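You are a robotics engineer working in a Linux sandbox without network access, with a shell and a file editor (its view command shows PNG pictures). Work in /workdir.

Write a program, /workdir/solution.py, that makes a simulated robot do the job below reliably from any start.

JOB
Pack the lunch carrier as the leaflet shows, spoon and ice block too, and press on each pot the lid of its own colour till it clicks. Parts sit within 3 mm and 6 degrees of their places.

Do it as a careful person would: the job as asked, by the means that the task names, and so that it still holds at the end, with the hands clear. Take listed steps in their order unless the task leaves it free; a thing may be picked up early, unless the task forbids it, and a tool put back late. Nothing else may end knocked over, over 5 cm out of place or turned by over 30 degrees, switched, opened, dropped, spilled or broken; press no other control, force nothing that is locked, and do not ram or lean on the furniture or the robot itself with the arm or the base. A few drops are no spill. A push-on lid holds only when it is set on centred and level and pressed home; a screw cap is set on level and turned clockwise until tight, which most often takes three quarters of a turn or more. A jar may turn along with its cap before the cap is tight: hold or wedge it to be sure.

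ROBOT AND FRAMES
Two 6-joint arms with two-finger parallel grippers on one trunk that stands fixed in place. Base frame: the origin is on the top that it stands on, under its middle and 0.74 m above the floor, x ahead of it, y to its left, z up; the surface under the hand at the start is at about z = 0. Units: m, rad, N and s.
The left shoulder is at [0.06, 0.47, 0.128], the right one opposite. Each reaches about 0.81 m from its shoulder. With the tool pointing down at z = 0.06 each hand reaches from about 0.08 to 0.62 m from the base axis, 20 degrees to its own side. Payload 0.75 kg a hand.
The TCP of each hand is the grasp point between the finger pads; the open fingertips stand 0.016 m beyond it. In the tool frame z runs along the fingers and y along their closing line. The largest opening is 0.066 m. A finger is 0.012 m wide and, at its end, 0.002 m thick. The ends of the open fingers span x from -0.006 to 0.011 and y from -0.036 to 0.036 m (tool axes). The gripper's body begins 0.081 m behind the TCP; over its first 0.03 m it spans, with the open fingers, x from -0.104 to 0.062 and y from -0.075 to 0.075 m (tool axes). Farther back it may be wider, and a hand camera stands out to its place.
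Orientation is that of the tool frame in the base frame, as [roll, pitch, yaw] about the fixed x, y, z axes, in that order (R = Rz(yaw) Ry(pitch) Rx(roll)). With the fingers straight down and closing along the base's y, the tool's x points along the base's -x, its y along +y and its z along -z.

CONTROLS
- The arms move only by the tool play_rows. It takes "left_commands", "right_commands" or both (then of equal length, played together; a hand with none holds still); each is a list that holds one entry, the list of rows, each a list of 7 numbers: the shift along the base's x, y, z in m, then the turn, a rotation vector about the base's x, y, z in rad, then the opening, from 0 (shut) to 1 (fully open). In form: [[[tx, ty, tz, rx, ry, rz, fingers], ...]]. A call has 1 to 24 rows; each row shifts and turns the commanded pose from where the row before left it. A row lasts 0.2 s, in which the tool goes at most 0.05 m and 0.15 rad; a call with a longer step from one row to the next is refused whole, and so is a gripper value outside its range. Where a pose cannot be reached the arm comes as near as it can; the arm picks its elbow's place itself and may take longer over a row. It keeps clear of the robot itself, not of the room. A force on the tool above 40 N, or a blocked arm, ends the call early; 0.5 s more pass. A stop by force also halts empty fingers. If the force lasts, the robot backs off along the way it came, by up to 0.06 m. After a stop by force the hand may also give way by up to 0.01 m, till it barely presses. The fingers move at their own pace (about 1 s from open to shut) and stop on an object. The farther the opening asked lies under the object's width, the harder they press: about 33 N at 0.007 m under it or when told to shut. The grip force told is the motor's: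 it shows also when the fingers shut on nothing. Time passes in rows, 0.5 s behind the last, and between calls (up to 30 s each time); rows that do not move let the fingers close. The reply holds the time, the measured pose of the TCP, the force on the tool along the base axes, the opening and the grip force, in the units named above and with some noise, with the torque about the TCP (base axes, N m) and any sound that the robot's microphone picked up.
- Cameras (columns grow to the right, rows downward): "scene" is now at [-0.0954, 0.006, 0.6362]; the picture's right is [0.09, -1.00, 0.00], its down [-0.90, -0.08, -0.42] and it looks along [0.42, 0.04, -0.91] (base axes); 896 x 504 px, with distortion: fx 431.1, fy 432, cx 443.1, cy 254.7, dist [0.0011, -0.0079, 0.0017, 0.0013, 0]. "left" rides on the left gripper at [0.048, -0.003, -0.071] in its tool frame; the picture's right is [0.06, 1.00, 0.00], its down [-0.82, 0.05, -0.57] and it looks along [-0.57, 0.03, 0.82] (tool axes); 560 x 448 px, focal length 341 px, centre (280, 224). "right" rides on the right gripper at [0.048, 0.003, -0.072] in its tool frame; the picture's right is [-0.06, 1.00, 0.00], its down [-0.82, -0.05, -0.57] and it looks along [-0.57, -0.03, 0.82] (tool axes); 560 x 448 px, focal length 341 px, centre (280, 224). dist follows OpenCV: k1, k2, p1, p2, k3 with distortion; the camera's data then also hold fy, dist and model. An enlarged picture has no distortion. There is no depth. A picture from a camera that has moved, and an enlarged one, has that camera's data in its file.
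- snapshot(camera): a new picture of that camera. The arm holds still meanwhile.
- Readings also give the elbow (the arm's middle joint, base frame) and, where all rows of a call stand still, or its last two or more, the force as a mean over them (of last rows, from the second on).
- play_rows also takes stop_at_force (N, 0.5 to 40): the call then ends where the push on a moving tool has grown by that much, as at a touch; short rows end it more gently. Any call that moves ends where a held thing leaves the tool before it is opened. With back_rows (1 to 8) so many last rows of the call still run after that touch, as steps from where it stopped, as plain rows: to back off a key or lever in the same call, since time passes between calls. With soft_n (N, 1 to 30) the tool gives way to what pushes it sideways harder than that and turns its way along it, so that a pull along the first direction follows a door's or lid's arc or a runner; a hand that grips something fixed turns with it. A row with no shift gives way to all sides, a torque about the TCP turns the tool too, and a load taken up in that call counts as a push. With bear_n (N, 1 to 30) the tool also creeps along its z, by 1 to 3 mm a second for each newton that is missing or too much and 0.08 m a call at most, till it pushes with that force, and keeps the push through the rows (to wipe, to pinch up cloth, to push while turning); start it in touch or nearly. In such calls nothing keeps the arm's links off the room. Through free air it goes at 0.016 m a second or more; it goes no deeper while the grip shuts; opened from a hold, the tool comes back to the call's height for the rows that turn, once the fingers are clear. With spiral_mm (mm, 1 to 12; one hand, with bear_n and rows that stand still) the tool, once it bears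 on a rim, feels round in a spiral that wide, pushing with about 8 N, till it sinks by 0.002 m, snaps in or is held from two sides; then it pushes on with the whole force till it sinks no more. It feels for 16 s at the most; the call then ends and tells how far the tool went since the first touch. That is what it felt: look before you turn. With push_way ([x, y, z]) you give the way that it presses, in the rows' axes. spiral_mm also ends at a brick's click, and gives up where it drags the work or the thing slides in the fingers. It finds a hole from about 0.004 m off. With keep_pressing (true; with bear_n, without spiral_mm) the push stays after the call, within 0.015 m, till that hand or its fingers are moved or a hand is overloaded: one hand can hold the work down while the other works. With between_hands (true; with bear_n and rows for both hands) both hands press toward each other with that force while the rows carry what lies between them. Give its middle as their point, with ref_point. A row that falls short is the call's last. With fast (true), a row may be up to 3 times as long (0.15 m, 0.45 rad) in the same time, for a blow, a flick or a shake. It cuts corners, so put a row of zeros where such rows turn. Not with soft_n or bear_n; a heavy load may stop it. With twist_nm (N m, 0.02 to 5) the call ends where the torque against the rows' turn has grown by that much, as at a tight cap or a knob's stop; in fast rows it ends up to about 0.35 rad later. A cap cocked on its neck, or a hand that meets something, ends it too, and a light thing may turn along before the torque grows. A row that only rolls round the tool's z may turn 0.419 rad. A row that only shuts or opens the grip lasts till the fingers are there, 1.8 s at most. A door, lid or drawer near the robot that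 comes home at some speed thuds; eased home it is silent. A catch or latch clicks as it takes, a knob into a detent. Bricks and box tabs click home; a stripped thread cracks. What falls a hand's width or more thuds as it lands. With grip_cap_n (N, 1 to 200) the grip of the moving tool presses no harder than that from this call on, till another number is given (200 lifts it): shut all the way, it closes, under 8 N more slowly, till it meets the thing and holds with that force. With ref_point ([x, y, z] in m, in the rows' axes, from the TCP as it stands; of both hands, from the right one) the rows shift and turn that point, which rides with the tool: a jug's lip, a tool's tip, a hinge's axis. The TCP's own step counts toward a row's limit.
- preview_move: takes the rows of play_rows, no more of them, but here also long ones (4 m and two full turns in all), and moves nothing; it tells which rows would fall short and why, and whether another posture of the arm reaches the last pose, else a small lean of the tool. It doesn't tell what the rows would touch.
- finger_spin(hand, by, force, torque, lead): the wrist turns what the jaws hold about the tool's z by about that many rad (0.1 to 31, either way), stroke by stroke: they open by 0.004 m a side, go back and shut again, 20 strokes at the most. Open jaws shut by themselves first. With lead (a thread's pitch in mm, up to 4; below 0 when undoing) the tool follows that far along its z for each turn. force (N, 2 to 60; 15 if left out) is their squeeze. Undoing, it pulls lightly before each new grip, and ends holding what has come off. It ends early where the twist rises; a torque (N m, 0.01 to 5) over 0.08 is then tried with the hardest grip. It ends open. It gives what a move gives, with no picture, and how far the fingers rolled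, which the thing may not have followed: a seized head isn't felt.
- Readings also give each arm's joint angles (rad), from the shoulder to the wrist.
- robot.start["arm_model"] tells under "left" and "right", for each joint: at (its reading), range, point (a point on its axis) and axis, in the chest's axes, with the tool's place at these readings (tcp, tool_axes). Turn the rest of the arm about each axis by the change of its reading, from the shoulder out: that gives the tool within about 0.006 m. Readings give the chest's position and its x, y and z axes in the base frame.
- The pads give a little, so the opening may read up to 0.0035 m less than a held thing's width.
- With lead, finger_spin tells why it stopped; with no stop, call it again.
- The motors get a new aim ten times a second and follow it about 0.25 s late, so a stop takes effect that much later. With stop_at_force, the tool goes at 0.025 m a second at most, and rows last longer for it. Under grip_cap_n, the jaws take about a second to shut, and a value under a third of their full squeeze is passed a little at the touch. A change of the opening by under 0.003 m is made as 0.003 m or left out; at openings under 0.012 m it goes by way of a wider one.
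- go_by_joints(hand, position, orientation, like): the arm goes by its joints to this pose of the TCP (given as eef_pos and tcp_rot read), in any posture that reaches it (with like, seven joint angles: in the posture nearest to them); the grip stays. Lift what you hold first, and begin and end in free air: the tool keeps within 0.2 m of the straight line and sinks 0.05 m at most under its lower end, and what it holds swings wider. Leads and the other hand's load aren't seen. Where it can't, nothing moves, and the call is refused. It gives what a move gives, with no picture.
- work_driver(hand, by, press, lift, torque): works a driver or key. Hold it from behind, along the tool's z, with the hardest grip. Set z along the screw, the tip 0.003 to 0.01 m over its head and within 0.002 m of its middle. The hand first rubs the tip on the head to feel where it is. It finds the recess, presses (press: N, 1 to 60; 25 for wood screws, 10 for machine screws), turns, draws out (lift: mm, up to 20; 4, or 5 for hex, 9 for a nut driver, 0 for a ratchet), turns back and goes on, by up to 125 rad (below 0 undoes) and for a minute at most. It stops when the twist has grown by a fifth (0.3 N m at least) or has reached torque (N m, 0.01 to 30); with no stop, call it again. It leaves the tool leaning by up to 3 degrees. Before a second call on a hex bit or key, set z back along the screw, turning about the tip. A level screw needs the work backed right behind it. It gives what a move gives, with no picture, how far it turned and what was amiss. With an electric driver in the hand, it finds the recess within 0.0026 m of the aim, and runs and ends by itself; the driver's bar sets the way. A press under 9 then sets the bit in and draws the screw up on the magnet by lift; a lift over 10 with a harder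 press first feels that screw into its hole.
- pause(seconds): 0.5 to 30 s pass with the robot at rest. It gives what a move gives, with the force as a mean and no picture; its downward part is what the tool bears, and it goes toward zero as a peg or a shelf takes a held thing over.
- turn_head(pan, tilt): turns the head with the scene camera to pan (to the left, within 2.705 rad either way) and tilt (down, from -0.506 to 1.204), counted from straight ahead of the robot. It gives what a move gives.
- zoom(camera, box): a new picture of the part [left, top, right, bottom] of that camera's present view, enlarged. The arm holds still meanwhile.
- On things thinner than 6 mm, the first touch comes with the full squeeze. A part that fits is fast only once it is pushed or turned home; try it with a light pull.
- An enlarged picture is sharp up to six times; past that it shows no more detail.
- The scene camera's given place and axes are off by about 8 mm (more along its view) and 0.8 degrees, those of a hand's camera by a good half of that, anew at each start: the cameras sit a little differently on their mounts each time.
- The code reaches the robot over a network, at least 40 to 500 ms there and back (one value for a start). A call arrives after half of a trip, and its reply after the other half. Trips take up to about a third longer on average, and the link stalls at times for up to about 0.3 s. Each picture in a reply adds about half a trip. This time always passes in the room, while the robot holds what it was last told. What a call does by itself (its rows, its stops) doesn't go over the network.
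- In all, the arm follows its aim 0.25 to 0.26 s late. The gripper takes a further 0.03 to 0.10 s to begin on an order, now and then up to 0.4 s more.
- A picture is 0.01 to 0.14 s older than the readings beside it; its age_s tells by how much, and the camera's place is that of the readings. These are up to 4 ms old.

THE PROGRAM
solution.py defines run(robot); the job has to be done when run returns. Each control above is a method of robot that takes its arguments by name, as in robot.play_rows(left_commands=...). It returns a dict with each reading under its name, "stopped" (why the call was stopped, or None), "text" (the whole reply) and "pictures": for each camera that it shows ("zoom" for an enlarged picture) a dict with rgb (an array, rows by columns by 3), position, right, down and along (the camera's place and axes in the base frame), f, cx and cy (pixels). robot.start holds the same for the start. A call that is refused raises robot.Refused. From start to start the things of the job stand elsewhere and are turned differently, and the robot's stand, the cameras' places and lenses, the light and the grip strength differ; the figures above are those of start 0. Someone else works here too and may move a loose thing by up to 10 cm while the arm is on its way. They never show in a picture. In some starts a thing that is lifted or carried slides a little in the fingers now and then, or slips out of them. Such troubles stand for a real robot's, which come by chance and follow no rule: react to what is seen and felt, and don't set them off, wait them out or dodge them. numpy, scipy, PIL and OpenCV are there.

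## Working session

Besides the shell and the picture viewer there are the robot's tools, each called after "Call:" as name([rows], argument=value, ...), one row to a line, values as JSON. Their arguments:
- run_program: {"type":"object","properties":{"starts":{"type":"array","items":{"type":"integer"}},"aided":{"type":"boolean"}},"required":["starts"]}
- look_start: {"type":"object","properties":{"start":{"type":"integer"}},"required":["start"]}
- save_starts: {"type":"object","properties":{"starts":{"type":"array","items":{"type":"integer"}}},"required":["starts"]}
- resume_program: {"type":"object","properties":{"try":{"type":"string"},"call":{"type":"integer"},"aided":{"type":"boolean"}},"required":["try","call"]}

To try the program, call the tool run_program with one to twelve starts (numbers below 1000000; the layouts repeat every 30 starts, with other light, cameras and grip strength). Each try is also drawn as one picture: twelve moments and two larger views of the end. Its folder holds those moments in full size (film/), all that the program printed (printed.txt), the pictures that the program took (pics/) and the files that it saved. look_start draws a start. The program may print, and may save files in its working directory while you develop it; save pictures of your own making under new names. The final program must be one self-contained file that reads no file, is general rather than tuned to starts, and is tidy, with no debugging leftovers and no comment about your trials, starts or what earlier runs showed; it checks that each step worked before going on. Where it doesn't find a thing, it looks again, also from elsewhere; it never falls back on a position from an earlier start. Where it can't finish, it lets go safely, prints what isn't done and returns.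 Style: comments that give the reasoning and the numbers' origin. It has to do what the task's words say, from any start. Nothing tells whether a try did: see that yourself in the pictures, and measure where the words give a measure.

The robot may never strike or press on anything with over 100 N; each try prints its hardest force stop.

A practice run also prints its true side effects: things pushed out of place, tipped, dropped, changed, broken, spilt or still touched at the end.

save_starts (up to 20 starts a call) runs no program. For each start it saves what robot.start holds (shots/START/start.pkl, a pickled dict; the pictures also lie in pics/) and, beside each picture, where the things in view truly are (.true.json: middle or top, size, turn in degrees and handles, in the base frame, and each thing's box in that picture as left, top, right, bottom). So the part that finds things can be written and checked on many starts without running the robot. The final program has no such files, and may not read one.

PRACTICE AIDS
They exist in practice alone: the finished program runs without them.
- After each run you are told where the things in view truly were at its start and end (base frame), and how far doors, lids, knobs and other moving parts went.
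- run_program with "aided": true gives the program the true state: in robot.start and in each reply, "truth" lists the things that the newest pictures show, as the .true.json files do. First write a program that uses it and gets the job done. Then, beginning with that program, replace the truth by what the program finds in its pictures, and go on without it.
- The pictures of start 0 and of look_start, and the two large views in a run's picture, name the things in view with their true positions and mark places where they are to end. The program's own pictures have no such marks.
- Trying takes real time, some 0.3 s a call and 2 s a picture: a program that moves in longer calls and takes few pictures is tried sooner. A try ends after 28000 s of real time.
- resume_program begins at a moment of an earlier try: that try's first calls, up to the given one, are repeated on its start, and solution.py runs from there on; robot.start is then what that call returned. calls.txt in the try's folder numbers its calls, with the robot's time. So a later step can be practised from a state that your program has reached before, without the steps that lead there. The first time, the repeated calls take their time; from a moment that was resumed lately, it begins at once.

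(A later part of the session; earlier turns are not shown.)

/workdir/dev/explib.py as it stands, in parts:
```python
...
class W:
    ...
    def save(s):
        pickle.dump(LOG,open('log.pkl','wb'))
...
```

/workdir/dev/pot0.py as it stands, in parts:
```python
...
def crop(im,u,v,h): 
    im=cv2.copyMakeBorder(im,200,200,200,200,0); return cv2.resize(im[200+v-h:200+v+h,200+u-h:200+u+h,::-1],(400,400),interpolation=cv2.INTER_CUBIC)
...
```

```bash
cd /workdir && for s in 2 3 5; do echo == $s; ls runs/026_start$s/film | tail -4; grep -n "DROP\|TROUBLE\|MOVE" runs/026_start$s/dev.txt | cut -c1-150 | head -70; done
```

```text
== 2
08_830s.png
09_998s.png
10_1145s.png
11_1338s.png
7:[5] MOVE orange pot left 0.28 0 [0.378 0.117 0.011]
48:[30] MOVE green pot left 0.29 0 [0.367 0.038 0.011]
54:[32] TROUBLE the green pot has moved
55:[32] MOVE green pot left 0.3 0 [0.367 0.038 0.011]
73:[47] DROP green pot 0
74:[47] TROUBLE dropped
79:[52] MOVE green pot left 0.68 0 [0.367 0.038 0.011]
82:[56] TROUBLE the green pot has moved
83:[56] MOVE green pot left 0.36 0 [0.367 0.038 0.011]
119:[78] MOVE purple pot left 1.0 15 [ 0.353 -0.041  0.011]
153:[97] MOVE yellow pot left 0.3 0 [0.303 0.13  0.011]
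170:[110] DROP yellow pot 0
171:[110] TROUBLE dropped
176:[115] MOVE yellow pot left 9.51 68 [0.469 0.461 0.025]
199:[124] TROUBLE the fingers met something at the yellow pot
206:[129] MOVE yellow pot left 10.23 -68 [0.439 0.461 0.025]
222:[140] TROUBLE the fingers met something at the yellow pot
228:[147] MOVE yellow pot left 8.28 68 [0.469 0.461 0.025]
248:[156] TROUBLE the fingers met something at the yellow pot
255:[161] MOVE yellow pot left 11.09 68 [0.469 0.461 0.025]
274:[170] TROUBLE the fingers met something at the yellow pot
281:[175] TROUBLE no arm has room to move the pot
285:[178] TROUBLE no arm has room to move the pot
289:[181] MOVE red pot left 0.35 0 [0.289 0.052 0.011]
340:[207] MOVE orange lid right 0.04 0 [0.12 0.   0.  ]
371:[229] MOVE orange lid left 0.21 0 [0.381 0.117 0.045]
391:[246] DROP orange lid 1
392:[246] TROUBLE dropped
398:[252] MOVE orange lid left 3.18 8 [0.381 0.117 0.045]
403:[256] TROUBLE the orange lid has moved
404:[256] MOVE orange lid left 0.22 0 [0.381 0.117 0.045]
425:[275] TROUBLE the fingers did not shut on the orange lid
433:[283] MOVE orange lid left 2.91 -15 [0.381 0.117 0.045]
449:[294] TROUBLE the fingers did not shut on the orange lid
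456:[301] MOVE orange lid left 4.62 8 [0.381 0.117 0.045]
461:[305] TROUBLE the orange lid has moved
462:[305] MOVE orange lid left 0.23 0 [0.381 0.117 0.045]
467:[307] TROUBLE the orange lid has moved
468:[307] MOVE orange lid left 0.69 0 [0.381 0.117 0.045]
473:[309] TROUBLE the orange lid has moved
474:[309] MOVE green lid left 0.27 0 [0.367 0.038 0.045]
547:[342] MOVE purple lid right 0.24 0 [ 0.354 -0.041  0.045]
618:[375] MOVE red lid right 0.35 -8 [0.289 0.052 0.045]
703:[414] MOVE pink spoon right 0.06 0 [ 0.24 -0.15  0.  ]
726:[431] MOVE pink spoon right 0.49 0 [0.222 0.043 0.018]
792:[467] MOVE blue ice block left 0.28 8 [ 0.275 -0.027  0.01 ]
809:[479] DROP blue ice block 0
810:[479] TROUBLE dropped
817:[488] MOVE blue ice block right 0.71 -59 [ 0.36 -0.18  0.  ]
829:[498] TROUBLE the fingers met something at the blue ice block
837:[506] MOVE blue ice block right 0.11 -90 [ 0.362 -0.224  0.012]
876:[533] MOVE blue ice block right 0.32 -52 [ 0.36 -0.18  0.  ]
902:[551] MOVE blue ice block right 0.04 0 [ 0.275 -0.027  0.011]
== 3
08_2866s.png
09_3097s.png
10_3381s.png
11_3482s.png
7:[5] MOVE orange pot left 0.66 8 [ 0.37  -0.018  0.01 ]
59:[33] MOVE green pot left 0.01 0 [0.12 0.   0.  ]
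70:[38] TROUBLE the green pot has moved
71:[38] MOVE green pot left 0.05 0 [0.12 0.   0.  ]
95:[55] MOVE green pot right 0.28 0 [ 0.372 -0.1    0.011]
142:[84] MOVE purple pot right 0.49 -8 [ 0.375 -0.179  0.011]
179:[105] MOVE yellow pot left 0.36 0 [ 0.294 -0.019  0.011]
219:[127] MOVE red pot right 0.29 0 [ 0.294 -0.098  0.011]
271:[155] MOVE orange lid right 0.27 0 [ 0.373 -0.018  0.045]
287:[168] DROP orange lid 0
288:[168] TROUBLE dropped
293:[173] MOVE orange lid left 1.28 0 [0.27  0.12  0.013]
319:[192] MOVE orange lid left 0.59 -38 [0.303 0.126 0.028]
345:[210] MOVE orange lid left 0.08 -90 [0.273 0.156 0.028]
370:[226] MOVE orange lid left 0.09 -90 [0.273 0.156 0.028]
393:[241] MOVE orange lid left 0.09 -90 [0.273 0.156 0.028]
417:[256] MOVE orange lid left 0.09 -90 [0.273 0.156 0.028]
441:[271] MOVE orange lid left 0.09 -90 [0.273 0.156 0.028]
464:[286] MOVE orange lid left 0.09 -90 [0.273 0.156 0.028]
489:[301] MOVE orange lid left 0.09 -90 [0.273 0.156 0.028]
513:[316] MOVE orange lid left 0.09 -90 [0.273 0.156 0.028]
539:[332] MOVE orange lid left 0.09 -90 [0.273 0.156 0.028]
564:[348] MOVE orange lid left 0.09 -90 [0.273 0.156 0.028]
588:[363] MOVE orange lid left 0.09 -90 [0.273 0.156 0.028]
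612:[378] MOVE orange lid left 0.09 -90 [0.273 0.156 0.028]
635:[393] MOVE orange lid left 0.09 -90 [0.273 0.156 0.028]
659:[408] MOVE orange lid left 0.09 -90 [0.273 0.156 0.028]
683:[423] MOVE orange lid left 0.09 -90 [0.273 0.156 0.028]
707:[438] MOVE orange lid left 0.09 -90 [0.273 0.156 0.028]
731:[453] MOVE orange lid left 0.09 -90 [0.273 0.156 0.028]
755:[468] MOVE orange lid left 0.09 -90 [0.273 0.156 0.028]
780:[484] MOVE orange lid left 0.09 -90 [0.273 0.156 0.028]
804:[499] MOVE orange lid left 0.09 -90 [0.273 0.156 0.028]
828:[514] MOVE orange lid left 0.09 -90 [0.273 0.156 0.028]
853:[530] MOVE orange lid left 0.09 -90 [0.273 0.156 0.028]
877:[545] MOVE orange lid left 0.09 -90 [0.273 0.156 0.028]
901:[560] MOVE orange lid left 0.09 -90 [0.273 0.156 0.028]
925:[575] MOVE orange lid left 0.09 -90 [0.273 0.156 0.028]
948:[590] MOVE orange lid left 0.09 -90 [0.273 0.156 0.028]
972:[605] MOVE orange lid left 0.09 -90 [0.273 0.156 0.028]
997:[621] MOVE orange lid left 0.09 -90 [0.273 0.156 0.028]
1022:[636] MOVE orange lid left 0.09 -90 [0.273 0.156 0.028]
1046:[651] MOVE orange lid left 0.09 -90 [0.273 0.156 0.028]
1070:[666] MOVE orange lid left 0.09 -90 [0.273 0.156 0.028]
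1094:[681] MOVE orange lid left 0.09 -90 [0.273 0.156 0.028]
1117:[696] MOVE orange lid left 0.09 -90 [0.273 0.156 0.028]
1141:[711] MOVE orange lid left 0.09 -90 [0.273 0.156 0.028]
1167:[728] MOVE orange lid left 0.09 -90 [0.273 0.156 0.028]
1191:[743] MOVE orange lid left 0.09 -90 [0.273 0.156 0.028]
1215:[758] MOVE orange lid left 0.09 -90 [0.273 0.156 0.028]
1241:[775] MOVE orange lid left 0.09 -90 [0.273 0.156 0.028]
1265:[790] MOVE orange lid left 0.09 -90 [0.273 0.156 0.028]
1289:[805] MOVE orange lid left 0.09 -90 [0.273 0.156 0.028]
1313:[820] MOVE orange lid left 0.09 -90 [0.273 0.156 0.028]
1338:[836] MOVE orange lid left 0.09 -90 [0.273 0.156 0.028]
1362:[851] MOVE orange lid left 0.09 -90 [0.273 0.156 0.028]
1385:[866] MOVE orange lid left 0.09 -90 [0.273 0.156 0.028]
1409:[881] MOVE orange lid left 0.09 -90 [0.273 0.156 0.028]
1433:[896] MOVE orange lid left 0.09 -90 [0.273 0.156 0.028]
1457:[912] MOVE orange lid left 0.09 -90 [0.273 0.156 0.028]
1481:[927] MOVE orange lid left 0.09 -90 [0.273 0.156 0.028]
1505:[942] MOVE orange lid left 0.09 -90 [0.273 0.156 0.028]
1528:[957] MOVE orange lid left 0.09 -90 [0.273 0.156 0.028]
1552:[972] MOVE orange lid left 0.09 -90 [0.273 0.156 0.028]
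1576:[987] MOVE orange lid left 0.09 -90 [0.273 0.156 0.028]
1601:[1002] MOVE orange lid left 0.09 -90 [0.273 0.156 0.028]
1624:[1016] MOVE orange lid left 0.09 -90 [0.273 0.156 0.028]
1647:[1031] MOVE orange lid left 0.09 -90 [0.273 0.156 0.028]
1671:[1046] MOVE orange lid left 0.09 -90 [0.273 0.156 0.028]
1695:[1061] MOVE orange lid left 0.09 -90 [0.273 0.156 0.028]
== 5
08_718s.png
09_821s.png
10_891s.png
11_958s.png
7:[5] MOVE orange pot left 0.44 0 [0.374 0.083 0.011]
49:[29] MOVE green pot left 0.48 -8 [0.375 0.005 0.011]
86:[49] MOVE purple pot left 1.78 22 [ 0.374 -0.078  0.01 ]
124:[71] MOVE yellow pot left 0.28 0 [0.293 0.082 0.011]
160:[90] MOVE red pot left 0.64 8 [0.294 0.002 0.01 ]
210:[114] MOVE orange lid right 1.63 22 [0.373 0.083 0.045]
341:[175] MOVE green lid right 0.35 -8 [0.373 0.003 0.045]
402:[206] MOVE purple lid right 0.21 0 [ 0.374 -0.078  0.045]
504:[251] MOVE yellow lid right 0.78 -15 [0.294 0.081 0.045]
520:[264] DROP yellow lid 0
521:[264] TROUBLE dropped
526:[270] MOVE yellow lid left 1.28 -31 [0.48  0.427 0.028]
551:[287] MOVE yellow lid left 0.43 -45 [0.48 0.42 0.  ]
574:[303] MOVE yellow lid left 0.21 0 [0.294 0.082 0.045]
626:[333] MOVE red lid right 0.81 8 [0.294 0.002 0.045]
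704:[371] MOVE pink spoon right 0.47 0 [ 0.23  -0.017  0.018]
767:[403] MOVE blue ice block left 0.71 15 [ 0.295 -0.077  0.01 ]
783:[416] DROP blue ice block 0
784:[416] TROUBLE dropped
790:[422] MOVE blue ice block right 0.46 -82 [ 0.362 -0.224  0.025]
794:[424] TROUBLE the blue ice block has moved
795:[424] MOVE blue ice block left 3.03 45 [0.45 0.51 0.  ]
800:[427] TROUBLE the blue ice block is not where it was
806:[432] TROUBLE no arm has room to move the ice block
811:[436] TROUBLE no arm has room to move the ice block
816:[440] TROUBLE no arm has room to move the ice block
821:[444] MOVE blue ice block right 0.32 90 [ 0.3   -0.148  0.025]
826:[446] TROUBLE the blue ice block has moved
```

```bash
cd /workdir && cat src/p5_plan.py
```

```text
# ---------------------------------------------------------------- choosing grasps and ways

CARRY_HEIGHT = 0.09     # underside of what is carried: well over the ice block in its well, at 0.075
RELEASE_GAP = 0.014     # how much wider than a part the fingers open
# How high the fingertips take an upright part: clear of the top and of a well's rim.
GRIP_HEIGHT = {'pot': 0.022, 'lid': 0.004, 'ice block': 0.038, 'spoon': 0.003}
# Tilting the tool about its closing line keeps the part level and gains up to 0.1 m of reach.
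TILTS = np.radians([0, 8, -8, 15, -15, 22, -22, 29, 38])

Grasp = namedtuple('Grasp', 'hand tool width')      # tool: the tool's pose in the part's frame
Move = namedtuple('Move', 'cost grasp target')      # target: where the part is to go
NO_MOVE = Move(np.inf, None, None)


def opening_for(width):
    return min(FULL_OPENING, width + RELEASE_GAP)


def grasp_of(kind, T, hand, quarter, tilt, slide=0.0):
    """A grasp from above on a part that lies as at T; None if the pads would not meet two of its sides."""
    frame, half = resting(kind, T)
    height = (GRIP_HEIGHT[kind] if upright(T) else max(0.003, half[2] - 0.004)) + 0.004 * abs(tilt)
    tool = frame @ tool_pose((slide, 0, height), quarter * np.pi / 2, tilt) @ pose(p=-FINGERTIP)
    width = 2 * half[1 - quarter % 2]
    return Grasp(hand, tool, width) if width < 0.06 and abs(tool[2, 1]) < 0.5 else None


def backed_off(tool, kind, T, gap, aside=0.0):
    """From a grasp on a part at T, back along the fingers till their tips are `gap` over its top."""
    back = (heights(kind, T).max() + gap - apply(tool, FINGERTIP)[2]) / max(-tool[2, 2], 0.7)
    return tool @ pose(p=(aside, 0, -back))


def look_pose(tool, kind, T):
    """Where the camera has a part in the middle of its free view, and some of its surroundings."""
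    return backed_off(tool, kind, T, 0.045, 0.015)


def finger_points(opening):
    """Corners of the fingers' cross-sections (z, x from, x to, thickness), tool frame."""
    sections = ((0.0165, -0.003, 0.009, 0.002), (0.006, -0.006, 0.011, 0.006), (-0.004, -0.01, 0.013, 0.011),
                (-0.014, -0.013, 0.015, 0.016), (-0.026, -0.018, 0.017, 0.021), (-0.04, -0.023, 0.02, 0.028),
                (-0.06, -0.026, 0.026, 0.038))
    return np.array([[x, side * (opening / 2 + y), z] for z, x0, x1, thick in sections
                     for x in (x0, x1) for y in (0, thick) for side in (-1, 1)])


# Within the bounds that the task gives, the gripper's body is a cross: the fingers' rail, a bracket
# on one side of it and the camera on the other. The wrist follows.
BODY_POINTS = np.array([*product((-0.036, 0, 0.036), np.linspace(-0.078, 0.078, 7), (-0.075, -0.12)),
                        *product((-0.106, -0.07), (-0.03, 0, 0.03), (-0.081, -0.135)),
                        *product((0.04, 0.066), (-0.016, 0.016), (-0.063, -0.095)),
                        *product((-0.04, 0.04), (-0.04, 0.04), (-0.165,))])
# The robot's own feet, as wide as it keeps clear of them, and the mast of its head, which leans
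# back. Round things: x, y, radius, top.
ROBOT_ROUND = ([(0, 0, 0.055, 0.05)] +
               [(0.06, y, radius, top) for y in (-0.47, 0.47) for radius, top in ((0.118, 0.066), (0.06, 0.17))])
ROBOT_SOLIDS = (placed(pose(ry(-0.3)), [box(0.033, 0.033, 0, 0.6)]) +
                [box(0.08, 0.05, 0, 0.08, -0.06, y) for y in (-0.47, 0.47)])


class Obstacles:
    """The robot's own parts and some boxes, for asking how far points are from them; and the tool
    poses to shun, because something has gone wrong there."""

    def __init__(self, solids, shunned):
        solids, self.shunned = ROBOT_SOLIDS + solids, shunned
        self.R = np.array([b.pose[:3, :3] for b in solids])
        self.middles, self.halves = np.array([b.pose[:3, 3] for b in solids]), np.array([b.half for b in solids])
        self.round = np.array(ROBOT_ROUND)

    def distance(self, points):
        beyond = np.abs((points - self.middles[:, None]) @ self.R) - self.halves[:, None]
        boxes = np.linalg.norm(np.maximum(beyond, 0), axis=2) + np.minimum(beyond.max(axis=2), 0)
        radial = np.linalg.norm(points[:, :2] - self.round[:, None, :2], axis=2) - self.round[:, 2:3]
        return min(boxes.min(), np.maximum(radial, points[:, 2] - self.round[:, 3:]).min())


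def shortfall(value, fine, least):
    """A cost: 0 down to a fine value, 1 at the least that will do, and steep from there on."""
    x = max(0.0, (fine - value) / (fine - least))
    return x * x + 20 * max(0.0, x - 1)


def strain(q):
    """Cost of a posture. Near full stretch the arm does not settle; near a straight wrist the
    forearm would have to whirl."""
    margins = np.minimum(q - JOINT_LOW, JOINT_HIGH - q)
    if margins.min() < 0.04 or margins[2] < 0.15 or abs(q[3]) > 1.4:
        return np.inf
    return (shortfall(margins[2], 0.65, 0.25) + shortfall(q[4], 0.6, 0.3) +
            shortfall(margins[[1, 4, 5]].min(), 0.25, 0.08))


def crowding(hand, q, tool, opening, obstacles):
    """Cost of the room that is left round the fingers, the gripper's body and the forearm."""
    elbow, wrist, _ = links(hand, q)
    body = apply(tool, BODY_POINTS)
    arm = np.linspace(wrist, elbow, 6)[:-1]
    return (shortfall(obstacles.distance(apply(tool, finger_points(opening))), 0.012, 0.002) +
            shortfall(min(obstacles.distance(body), body[:, 2].min()), 0.025, 0.008) +
            shortfall(obstacles.distance(arm), 0.07, 0.045))


def holding_cost(calibration, kind, T, grasp, obstacles):
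    """Cost of taking or leaving a part at pose T with this grasp."""
    tool = T @ grasp.tool
    poses = [tool, look_pose(tool, kind, T), raised(tool, max(0.02, CARRY_HEIGHT - heights(kind, T).min()))]
    joints = [calibration.joints_for(grasp.hand, p) for p in poses]
    cost = max(strain(q) for q in joints) + 0.04 * abs(joints[0][5])
    if np.isfinite(cost):
        cost += max(crowding(grasp.hand, q, p, opening_for(grasp.width), obstacles) for q, p in zip(joints, poses))
        near = np.repeat([0.03, 0.35], 3)
        cost += 1.5 * sum(np.linalg.norm(untwist(inv(failed) @ tool) / near) < 1 for failed in obstacles.shunned)
    return cost


def hands_near(T):
    return [hand for hand in SIDE if np.linalg.norm(T[:3, 3] - shoulder(hand)) < 0.75]


def grasp_options(calibration, kind, T, obstacles):
    """The cheapest grasp on a part at pose T, with its cost, in each class of grasps. Those of one
    class differ only by the part's symmetry. The spoon can also be taken off its handle's middle."""
    options, classes = {}, 4 // SYMMETRY[kind] if upright(T) else 4
    slides = (0, -0.014, 0.014) if kind == 'spoon' else (0,)
    for hand, quarter, tilt, slide in product(hands_near(T), range(4), TILTS, slides):
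        grasp, key = grasp_of(kind, T, hand, quarter, tilt, slide), (hand, quarter % classes, tilt, slide)
        if grasp:
            cost = holding_cost(calibration, kind, T, grasp, obstacles) + (tilt / 0.5) ** 2 + 10 * abs(slide)
            if cost < options.get(key, (np.inf,))[0]:
                options[key] = cost, grasp
    return options


def best_move(at_source, at_target, target):
    """The cheapest grasp that serves at both ends."""
    moves = [Move(cost + at_target[key][0], grasp, target @ at_target[key][1].tool @ inv(grasp.tool))
             for key, (cost, grasp) in at_source.items() if key in at_target]
    return min(moves, key=lambda move: move.cost, default=NO_MOVE)


def free_spots(kind, T, obstacles, hands, most):
    """Poses on the bare top, with 25 mm of room round it, for a part that lies as at T; first those
    that these hands reach best, at 0.4 m from their shoulders."""
    def stretch(place):
        return max(abs(np.linalg.norm(shoulder(hand)[:2] - place) - 0.4) for hand in hands) + 0.2 * abs(place[0] - 0.25)
    spots, lying = [], inv(resting(kind, T)[0])
    for x, y in sorted(product(np.arange(0.0, 0.52, 0.03), np.arange(-0.54, 0.55, 0.03)), key=stretch):
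        for yaw in np.arange(0, 2 * np.pi / (SYMMETRY[kind] if upright(T) else 1) - 0.01, np.pi / 6):
            if obstacles.distance(apply(flat(x, y, yaw) @ lying, CORNERS[kind])) > 0.025:
                spots.append(flat(x, y, yaw) @ lying)
        if len(spots) >= most:
            break
    return spots


def righting_grasps(calibration, kind, T, obstacles):
    """Ways to give a tumbled part a quarter turn toward upright: taken with the tool tilted one way,
    it is put down with the tool tilted the other. In each move the target is only the new attitude."""
    moves = []
    for hand, quarter, way, tilt in product(hands_near(T), range(4), (-1, 1), np.radians([31, 38, 45, 52])):
        grasp = grasp_of(kind, T, hand, quarter, way * tilt)
        if grasp:
            turned = tool_pose((0, 0, 0), 0, way * (tilt - np.pi / 2)) @ inv(grasp.tool)
            if lean_of(turned) < lean_of(T) - 1:
                # Tilted forward, the camera looks along the top and can hardly tell how far off the part is.
                cost = holding_cost(calibration, kind, T, grasp, obstacles) + 8 * (tilt - np.pi / 4) ** 2 + (way > 0)
                moves.append(Move(cost, grasp, turned))
    return sorted(moves, key=lambda move: move.cost)


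def put_aside(calibration, kind, grasp, attitude, obstacles):
    """The best move to some free spot for a part that is held so and is to come down in this attitude."""
    middle = apply(attitude, SHAPES[kind].solids[0].pose[:3, 3])
    landed = pose(p=-np.r_[middle[:2], heights(kind, attitude).min()]) @ attitude
    places = {tuple(spot[:2, 3]) for spot in free_spots(kind, np.eye(4), obstacles, [grasp.hand], 120)}
    targets = [flat(x, y, yaw) @ landed for x, y in places for yaw in np.arange(0, 2 * np.pi, np.pi / 6)]
    moves = [Move(holding_cost(calibration, kind, T, grasp, obstacles) +
                  shortfall(obstacles.distance(apply(T, CORNERS[kind])), 0.06, 0.02), grasp, T) for T in targets]
    return min(moves, key=lambda move: move.cost, default=NO_MOVE)


def plan_move(calibration, kind, source, target, obstacles):
    """The next move for a part: to its target or, if it lies tumbled, to right it. If no one grasp
    serves well for that, to a spot on the top where it can be taken anew, mostly by the other hand."""
    at_source = grasp_options(calibration, kind, source, obstacles)
    at_target = grasp_options(calibration, kind, target, obstacles) if upright(source) else at_source
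    if upright(source):
        best = best_move(at_source, at_target, target)
    else:
        best = NO_MOVE
        for move in righting_grasps(calibration, kind, source, obstacles)[:4]:
            if move.cost < best.cost:
                aside = put_aside(calibration, kind, move.grasp, move.target, obstacles)
                best = min(best, aside._replace(cost=aside.cost + move.cost), key=lambda move: move.cost)
    total, detour = best.cost, 2.0      # what a second pick and place is worth in cost
    if total > detour and at_source and at_target:
        hands = [min(options.values(), key=lambda option: option[0])[1].hand for options in (at_source, at_target)]
        for spot in free_spots(kind, source, obstacles, hands, 90):
            at_spot = grasp_options(calibration, kind, spot, obstacles)
            first = best_move(at_source, at_spot, spot)
            if first.cost + detour < total:
                onward = ([best_move(at_spot, at_target, target)] if upright(source) else
                          righting_grasps(calibration, kind, spot, obstacles)) + [NO_MOVE]
                if first.cost + onward[0].cost + detour < total:
                    total, best = first.cost + onward[0].cost + detour, first
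    if total > 14:
        raise Trouble(f'no arm has room to move the {kind}')
    return best


def straight(a, b, step=0.03):
    """Poses on the straight way from a to b, without a."""
    turn = rotvec(b[:3, :3] @ a[:3, :3].T)
    count = 1 + int(max(np.linalg.norm(b[:3, 3] - a[:3, 3]) / step, np.linalg.norm(turn) / 0.12))
    return [pose(cv2.Rodrigues(turn * t)[0] @ a[:3, :3], a[:3, 3] + (b[:3, 3] - a[:3, 3]) * t)
            for t in np.linspace(0, 1, count + 1)[1:]]


def sweep(calibration, hand, a, b, obstacles, opening, load=None):
    """Poses on a way from a to b that swings round the shoulder and turns the tool the way its spin
    joint allows. If need be the way bulges inward or upward. load: points of what is held, tool frame."""
    ends = []
    for T in (a, b):
        x, y, z = T[:3, 3] - shoulder(hand)
        bearing, heading = np.arctan2(y, x), heading_of(T)
        spin = calibration.joints_for(hand, T)[5]
        rest = rotvec(rz(-heading) @ T[:3, :3] @ TOOL_DOWN)
        ends.append(np.r_[bearing, np.hypot(x, y), z, wrap(heading - bearing + spin) - spin, rest])
    change = ends[1] - ends[0]
    count = 2 + int(max(np.linalg.norm(change[:3] * [0.55, 1, 1]) / 0.035, abs(change[0] + change[3]) / 0.13))
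    best = np.inf, None
    for inward, upward in product((0, 0.04, 0.1, 0.18), (0, 0.06)):
        way, cost = [], inward + 3 * upward
        for t in np.linspace(0, 1, count + 1)[1:]:
            bearing, radius, z, heading, *rest = ends[0] + change * t
            bulge = min(1.0, 1.5 * np.sin(np.pi * t))
            radius, z = radius - min(inward * bulge, max(0, radius - 0.25)), z + upward * bulge
            way.append(pose(rz(bearing + heading) @ cv2.Rodrigues(np.array(rest))[0] @ TOOL_DOWN,
                            shoulder(hand) + (radius * np.cos(bearing), radius * np.sin(bearing), z)))
        for T in way[:-1]:
            q = calibration.joints_for(hand, T)
            cost += (0.3 * min(strain(q), 300) + crowding(hand, q, T, opening, obstacles)) / 3
            if load is not None:
                cost += shortfall(obstacles.distance(apply(T, load)), 0.025, 0.014) / 3
        if cost < best[0]:
            best = cost, way
        if best[0] < 0.05 + inward:
            break
    return best[1]
```

```bash
cd /workdir && python - <<'E'
from PIL import Image
import glob
ims=[]
for s in (2,3,5):
    im=Image.open(f'runs/026_start{s}/film.png'); print(im.size)
    w,h=im.size
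    ims.append(im.crop((0,int(h*0.55),w,h)))
W=max(i.size[0] for i in ims); H=sum(i.size[1] for i in ims)
o=Image.new('RGB',(W,H)); y=0
for i in ims: o.paste(i,(0,y)); y+=i.size[1]
o=o.resize((1400,int(H*1400/W))); o.save('dev/a.png'); print(o.size)
E
cat src/p4_find.py; cat src/p1_shapes.py
```

```text
(1280, 1000)
(1280, 1000)
(1280, 1000)
(1400, 1476)
# ---------------------------------------------------------------- finding things without a guess

def on_table(x, y):
    """Whether a place is on the top and within either arm's reach."""
    return -0.09 < x < 0.72 and abs(y) < 0.66


def blobs(view, colour):
    """Convex hulls of the patches of this colour."""
    level, least = tint(view.rgb, colour), 0.25
    if colour in ('red', 'orange', 'yellow'):
        # The wood is orange too, only paler; how pale depends on the light and the camera.
        wood = tint(view.rgb[::4, ::4].copy(), 'orange')
        wood = np.percentile(wood[wood > 0.3], 40) if (wood > 0.3).mean() > 0.1 else 0.52
        least = {'red': 0.5, 'orange': wood + 0.4 * (0.9 - wood), 'yellow': wood + 0.1}[colour]
    _, labels, stats, _ = cv2.connectedComponentsWithStats(despeckled(level > least))
    hulls = []
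    for label in np.flatnonzero(stats[:, cv2.CC_STAT_AREA] > 50)[1:]:
        mask = labels == label
        if colour in POT_COLOURS:
            # A pot's clear wall is tinted too: keep what is about as strong as the core, or overexposed.
            mask &= (level > np.percentile(level[mask], 75) - 0.08) | (view.rgb[..., 0] > 248)
        # These thresholds lie about a pixel inside the blurred edge.
        mask = cv2.dilate(despeckled(mask), np.ones((3, 3)))
        contours = cv2.findContours(mask, cv2.RETR_EXTERNAL, cv2.CHAIN_APPROX_SIMPLE)[0]
        hulls += [np.float32(cv2.convexHull(c)[:, 0]) for c in contours if cv2.contourArea(c) > 60]
    return hulls


def middle_of(polygon):
    moments = cv2.moments(polygon)
    return np.array([moments['m10'], moments['m01']]) / max(moments['m00'], 1e-9)


def patch(view, M, kind):
    """The coloured patch of a part at pose M (camera frame); a pot's is the food seen through its mouth."""
    hulls = [cv2.convexHull(np.float32(view.pixels(apply(M, outline.points)))) for outline in SHAPES[kind].outlines[:2]]
    area, common = cv2.intersectConvexConvex(hulls[0], hulls[-1]) if kind == 'pot' else (0, None)
    return common if area > 10 else hulls[0]


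def overlap(a, b):
    """Intersection over union of two convex polygons."""
    common = cv2.intersectConvexConvex(a, b)[0]
    return common / (cv2.contourArea(a) + cv2.contourArea(b) - common)


def guess_pose(view, camera, kind, blob):
    """How well, at best, an upright part of this kind covers a blob, and its pose then."""
    height = 1.5 * SHAPES[kind].solids[0].half[2]
    spot = view.on_plane(camera, middle_of(blob), height)
    best = 0.0, None
    if not on_table(*spot[:2]):
        return best
    for yaw in np.radians(np.arange(0, 90 if SYMMETRY[kind] == 4 else 180, 5)):
        T = flat(spot[0], spot[1], yaw)
        T = pose(p=spot - view.on_plane(camera, middle_of(patch(view, inv(camera) @ T, kind)), height)) @ T
        score = overlap(patch(view, inv(camera) @ T, kind), blob)
        if score > best[0]:
            best = score, T
    return best


def bowl_shows(view, M):
    """How much greyer it is where a spoon at pose M has its bowl than beyond its other end."""
    pixels = view.pixels(apply(M, [[[side * x, 0, 0.007] for x in np.linspace(0.052, 0.092, 9)] for side in (-1, 1)]))
    grey = np.where(view.clear(pixels), greyness(view.sample(pixels)), np.nan)
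    return np.nanmean(grey[0]) - np.nanmean(grey[1]) if np.isfinite(grey).any(axis=1).all() else 0.0


def top_mark(view, camera, kind, colour, T):
    """Whether what tells a part's top from its bottom shows where pose T has it: 1 if so, -1 if it
    is missing there, 0 if it is out of sight."""
    M = inv(camera) @ T
    eye = inv(M)[:3, 3]

    def colours_on(rows, normal):
        """Mean colour of each row of points on a face; None if that face is turned away or covered."""
        pixels = view.pixels(apply(M, rows))
        clear = view.clear(pixels).all(axis=0)
        if clear.mean() > 0.3 and (eye - rows[0][0]) @ normal > 0.15 * np.linalg.norm(eye):
            return view.sample(pixels)[:, clear].mean(axis=1)
        return None

    def circles(radii, centre):
        return [[r * rz(a)[0] + centre for a in np.linspace(0, 6.1, 36)] for r in radii]
    evidence = []
    if kind == 'spoon':
        evidence.append(bowl_shows(view, M))
    elif kind == 'ice block':
        # Its cap is white.
        colours = colours_on(circles([0.002], (0, 0, 0.0635)), (0, 0, 1))
        evidence += [] if colours is None else [0.2 - abs(greyness(colours[0]))]
    elif kind == 'lid':
        # A round groove of 15 mm radius is 5 to 20 % darker than the top on both sides of it. On a
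        # lid that stands on edge it can be lost in the shade.
        evidence += [] if upright(T) else [0]
        for x, y in product((-0.001, 0, 0.001), repeat=2):
            colours = colours_on(circles([0.0128, 0.0172, 0.015], (x, y, 0.0134)), (0, 0, 1))
            evidence += [] if colours is None else [np.log(colours[:2].sum(axis=1).min() / colours[2].sum()) - 0.02]
        dev('tell', max(evidence, default=0) + 0.02)  #DEV
    elif abs(eye[2] - 0.022) > 0.022 + 0.35 * np.linalg.norm(eye):
        # The food shows its full colour through the pot's mouth, and is milky through its bottom.
        end = np.sign(eye[2])
        colours = colours_on(circles([0.006], (0, 0, 0.0363 * (end > 0))), (0, 0, end))
        evidence += [] if colours is None else [end * (tint(colours[None], colour)[0, 0] / FOOD_TINT[colour] - 0.78)]
    elif abs(T[2, 2]) < 0.7 and eye[2] < 0.044 + 0.1 * np.linalg.norm(eye):
        # On the side of a lying pot, the food is nearer to the band's colour than the empty top is.
        for R in (rz(side * np.pi / 2) for side in range(4)):
            wall = np.array([[[0.024, y, z] for y in np.linspace(-0.014, 0.014, 9)] for z in (0.0242, 0.007, 0.0414)])
            colours = colours_on(wall @ R.T, R[:, 0])
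            if colours is not None:
                band, low, high = colours / colours.sum(axis=1, keepdims=True)
                evidence.append(np.linalg.norm(high - band) - np.linalg.norm(low - band) - 0.02)
        dev('tell', max(evidence, default=0) + 0.02)  #DEV
    return np.sign(max(evidence, default=0))


def slide_onto(view, camera, members, T, levels):
    """Shifts a level pose by up to 30 mm, so that each cue's picture in `levels` drops most across
    its outlines; gives that drop and the pose."""
    M = inv(camera) @ T
    points, normals, cues, _ = visible_outline(view, members, M, [])
    if len(points) < 8:
        return 0.0, T
    step = 0.002 * view.f / M[2, 3]
    shifts = grid(range(-15, 16), range(-15, 16))[:, :2] * step
    pixels = view.pixels(apply(M, points)) + shifts[:, None]
    drops = sum(side * view.sample((pixels - side * step * normals)[:, cues == cue], levels[cue]).sum(axis=1)
                for cue in set(cues) for side in (1, -1))
    spot = view.on_plane(camera, view.pixels(M[:3, 3]) + shifts[drops.argmax()], T[2, 3])
    return drops.max(), pose(T[:3, :3], spot)


def merit_of(view, camera, kind, colour, T, found):
    """For comparing fits of a part; 0 if this one, at pose T, is too poor. Upright is the likeliest."""
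    if found.share < 0.55 or found.count < (50 if upright(T) else 65):
        return 0.0
    return found.count * found.share * 1.5 ** top_mark(view, camera, kind, colour, T) * (1.15 if upright(T) else 1)


def locate(view, camera, kind, colour, rests, pixel, floor, doubt, blockers):
    """Merit and pose of a part that shows at this pixel, in any of these rests on about this floor."""
    best, levels = (0.0, None), {colour: tint(view.rgb, colour), 'plate': 2 * greyness(view.rgb)}
    for face in rests:
        frame, half = resting(kind, pose(FACES[face].T))
        members, spot = [Member(TUMBLED[kind], colour, inv(frame))], view.on_plane(camera, pixel, floor + half[2])
        yaws = np.radians(np.arange(0, 90 if SYMMETRY[kind] == 4 and face != 3 else 360, 10))
        guesses = [slide_onto(view, camera, members, flat(*spot[:2], yaw, floor), levels) for yaw in yaws]
        for _, guess in sorted(guesses, key=lambda guess: -guess[0])[:2 + len(yaws) // 6]:
            found = fit(view, members, inv(camera) @ guess, doubt, blockers)
            T = camera @ found.pose @ inv(frame)
            dev('hyp', face, 0, found, merit_of(view, camera, kind, colour, T, found))  #DEV
            best = max(best, (merit_of(view, camera, kind, colour, T, found), T), key=lambda option: option[0])
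    return best


def rectangle_search(view, camera, frames, half, rim):
    """Best level shift of any of these frames that puts a pale rectangle amid wood; rim tells how
    far to look beyond its left and right, lower and upper side."""
    pale = np.float32((greyness(view.rgb) > -0.16) & (view.rgb.min(axis=2) > 70))
    wood = np.float32((greyness(view.rgb) < -0.2) & (view.hidden == 0))
    xs, ys = np.linspace(-1, 1, 9) * half[0], np.linspace(-1, 1, 7) * half[1]
    inside = grid(0.94 * xs, 0.92 * ys)
    beyond = [side * (half[1] + gap) for side, gap in ((-1, rim[1]), (1, rim[2])) if gap]
    outside = np.vstack([grid([-half[0] - rim[0], half[0] + rim[0]], 0.9 * ys), grid(0.9 * xs, beyond)])
    shifts = grid(np.arange(0.08, 0.66, 0.01), np.arange(-0.34, 0.345, 0.01))

    def share(image, points):
        return view.sample(view.pixels(apply(inv(camera), shifts[:, None] + points)), image).mean(axis=1)
    table = np.array([share(pale, apply(frame, inside)) + share(wood, apply(frame, outside)) for frame in frames])
    k, shift = np.unravel_index(table.argmax(), table.shape)
    return k, shifts[shift]


# ---------------------------------------------------------------- shapes

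# All sizes were measured by fitting these shapes to close-up pictures. A shape's origin is the
# middle of its underside. An outline is that of a convex set of points; its cue tells what changes
# across it, `seen` which of its points can be seen from where, and `solid` which solid it lies on.
# A faint one counts for little where it is missed.
Outline = namedtuple('Outline', 'points cue seen solid faint', defaults=(None, 0, False))
Box = namedtuple('Box', 'pose half')
Shape = namedtuple('Shape', 'outlines solids')


def box(hx, hy, z0, z1, x=0.0, y=0.0):
    return Box(flat(x, y, 0, (z0 + z1) / 2), np.array([hx, hy, (z1 - z0) / 2]))


def placed(T, solids):
    return [Box(T @ b.pose, b.half) for b in solids]


def grid(xs, ys, zs=(0,)):
    return np.array(list(product(xs, ys, zs)), float)


def ring(hx, hy, z, radius=0.0, x=0.0, y=0.0):
    """Points round a level rectangle with rounded corners."""
    arc = np.linspace(0, np.pi / 2, 5 if radius else 1)
    return np.array([[x + sx * (hx - radius) + radius * np.cos(a), y + sy * (hy - radius) + radius * np.sin(a), z]
                     for k, (sx, sy) in enumerate(((1, 1), (-1, 1), (-1, -1), (1, -1)))
                     for a in arc + k * np.pi / 2])


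def block(hx, hy, z0, z1, radius, top_edge, bottom_edge):
    """Points of a block with rounded corners and edges."""
    rings = []
    for a in np.linspace(0, np.pi / 2, 4):
        for edge, z in ((top_edge, z1 - top_edge * (1 - np.sin(a))), (bottom_edge, z0 + bottom_edge * (1 - np.sin(a)))):
            inset = edge * (1 - np.cos(a))
            rings.append(ring(hx - inset, hy - inset, z, max(radius - inset, 0)))
    return np.unique(np.vstack(rings), axis=0)


def through(points, eye, z, half):
    """Whether the rays from an eye above a pot to these points pass through a square at height z."""
    crossing = eye + (points - eye) * ((z - eye[2]) / (points[:, 2] - eye[2]))[:, None]
    return (np.abs(crossing[:, :2]) < half).all(axis=1) & (eye[2] > 0.044)


def pot_shape():
    """A clear pot shows full colour only in the food, seen through its mouth, and in its band."""
    food, mouth, band = 0.0363, 0.0439, 0.02516
    outlines = [Outline(block(0.02374, 0.02374, 0.02, food, 0.005, 0.0046, 0.0046), 'colour',
                        lambda X, eye: through(X, eye, mouth, 0.0241) & (X[:, 2] > 0.03)),
                Outline(ring(0.0243, 0.0243, mouth, 0.0062), 'colour',
                        lambda X, eye: through(X, eye, food - 0.003, 0.0234))]
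    for side in range(4):
        R = rz(side * np.pi / 2)
        face = np.array([[band, y, z] for y in (-band, band) for z in (0.01976, 0.0286)]) @ R.T
        outlines.append(Outline(face, 'colour', lambda X, eye, normal=R[:, 0]:
                                (eye - X) @ normal > 0.1 * np.linalg.norm(eye - X, axis=1), faint=True))
    return Shape(outlines, [box(0.025, 0.025, 0, 0.044)])


def finger_shape(width):
    """Both fingers as the hand's camera sees them, in the tool frame."""
    finger = np.array([[0.0145, 0.0153, -0.014], [0.0085, 0.0002, 0.0176],
                       [-0.0015, -0.0001, 0.0168], [-0.0129, 0.0031, -0.014]]) + [0, width / 2, 0]
    return Shape([Outline(finger * [1, side, 1], 'finger', lambda X, eye: X[:, 2] > -0.0139) for side in (1, -1)], [])


# The carrier's x runs to the right and its y upward in the leaflet's view from above.
PLATE_TOP, RIM_TOP = 0.0105, 0.0258
WELLS = [(-0.08, 0.061), (0.0, 0.061), (0.08, 0.061), (-0.08, -0.019), (0.0, -0.019), (0.08, -0.019)]
ICE_WELL = 5
SPOON_SEAT = flat(0.0195, -0.083, 0, 0.0185)    # handle's middle in the two cradles, bowl toward -x


def carrier_shape(filled=()):
    outlines = [Outline(block(0.125, 0.102, 0, PLATE_TOP, 0.018, 0.0022, 0.0022), 'plate')]
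    solids = [box(0.125, 0.102, 0, PLATE_TOP)]
    for k, (x, y) in enumerate(WELLS):
        hy = 0.017 if k == ICE_WELL else 0.03
        outlines.append(Outline(ring(0.03, hy, RIM_TOP, 0, x, y), 'rim', None, len(solids)))
        if k not in filled:
            # The foot of the chamfer shows as an edge only on walls that face the eye.
            def facing(X, eye, middle=np.array([x, y]), half=np.array([0.026, hy - 0.004])):
                outward = np.trunc((X[:, :2] - middle) / half * 1.001)
                return ((eye - X)[:, :2] * outward).sum(axis=1) < 0.7 * (eye - X)[:, 2]
            outlines.append(Outline(ring(0.026, hy - 0.004, 0.0234, 0, x, y), 'hole', facing, len(solids)))
        solids.append(box(0.03, hy, PLATE_TOP, RIM_TOP, x, y))
    cradles = [box(hx, 0.012, PLATE_TOP, 0.027, x, -0.083) for hx, x in ((0.004, -0.012), (0.0113, 0.0593))]
    return Shape(outlines, solids + cradles)


SHAPES = {
    'pot': pot_shape(),
    'lid': Shape([Outline(block(0.0279, 0.0279, 0, 0.0134, 0.0009, 0.0019, 0.0001), 'colour')],
                 [box(0.028, 0.028, 0, 0.0134)]),
    'ice block': Shape([Outline(block(0.0248, 0.012, 0, 0.0596, 0.0027, 0.0024, 0.0024), 'colour')],
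                       [box(0.025, 0.012, 0, 0.064)]),
    # The spoon's origin is under the middle of its handle; neck and bowl are white and lie toward -x.
    'spoon': Shape([Outline(block(0.045, 0.00705, 0, 0.012, 0.0037, 0.004, 0.004), 'colour')],
                   [box(0.045, 0.007, 0, 0.012), box(0.026, 0.012, 0, 0.012, -0.071)]),
}
# However a pot has tumbled, its clear wall shows greyer than the wood. That edge is too soft for fine work.
TUMBLED = dict(SHAPES, pot=SHAPES['pot']._replace(outlines=SHAPES['pot'].outlines + [
    Outline(block(0.025, 0.025, 0, 0.044, 0.0062, 0.0003, 0.005), 'plate', faint=True)]))
SYMMETRY = {'pot': 4, 'lid': 4, 'ice block': 2, 'spoon': 1}
FACES = [np.eye(3), ry(np.pi / 2), ry(-np.pi / 2), rx(np.pi / 2), rx(-np.pi / 2), rx(np.pi)]
RESTS = {'pot': (0, 3, 5), 'lid': (0, 3, 5), 'ice block': (0, 1, 3), 'spoon': (0,)}      # faces that can be uppermost


def upright(T):
    return lean_of(T) < np.pi / 4


def resting(kind, T):
    """A frame under the middle of a part at pose T, its z along the part's most nearly vertical
    axis, given in the part's frame; and the part's half sizes along its axes."""
    body, R = SHAPES[kind].solids[0], max(FACES, key=lambda R: T[2, :3] @ R[:, 2])
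    half = np.abs(R.T) @ body.half
    return body.pose @ pose(R, -half[2] * R[:, 2]), half


def corners(shape):
    """Points on the upper and lower face of a shape's solids."""
    return np.vstack([apply(b.pose, grid((-1, -0.5, 0, 0.5, 1), (-1, 0, 1), (-1, 1)) * b.half) for b in shape.solids])


CORNERS = {kind: corners(shape) for kind, shape in SHAPES.items()}


def heights(kind, T):
    return apply(T, CORNERS[kind])[:, 2]


# The leaflet is a 0.42 x 0.3 m board that leans back; its origin is the middle of its lower edge.
BOARD = pose(rx(np.radians(60.4)), (0, 0, 0.004))
LEAFLET = Shape([Outline(apply(BOARD, ring(0.21, 0.15, 0, 0, 0, 0.15)), 'plate', lambda X, eye: X[:, 2] < 0.08)],
                placed(BOARD, [box(0.21, 0.15, -0.01, 0, 0, 0.15)]) + [box(0.21, 0.085, 0, 0.02, 0, 0.11)])
# Where its view from above shows the five pots, on the board, in the order of WELLS.
PLAN = [(0.1218, 0.0858), (0.1508, 0.0858), (0.1799, 0.0858), (0.1218, 0.0566), (0.1508, 0.0566)]

# Hue and the half-width of its range (degrees), wide enough for the cameras' colour casts.
HUES = {'red': (1, 10), 'orange': (26, 10), 'yellow': (51, 11), 'green': (98, 24),
        'purple': (276, 30), 'blue': (207, 18), 'pink': (343, 13)}
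# Saturation of the bare food, the same within a tenth in any light; behind a pot's wall it is under two thirds of that.
FOOD_TINT = {'red': 0.68, 'orange': 0.76, 'yellow': 0.78, 'green': 0.59, 'purple': 0.46}
POT_COLOURS = tuple(FOOD_TINT)
```

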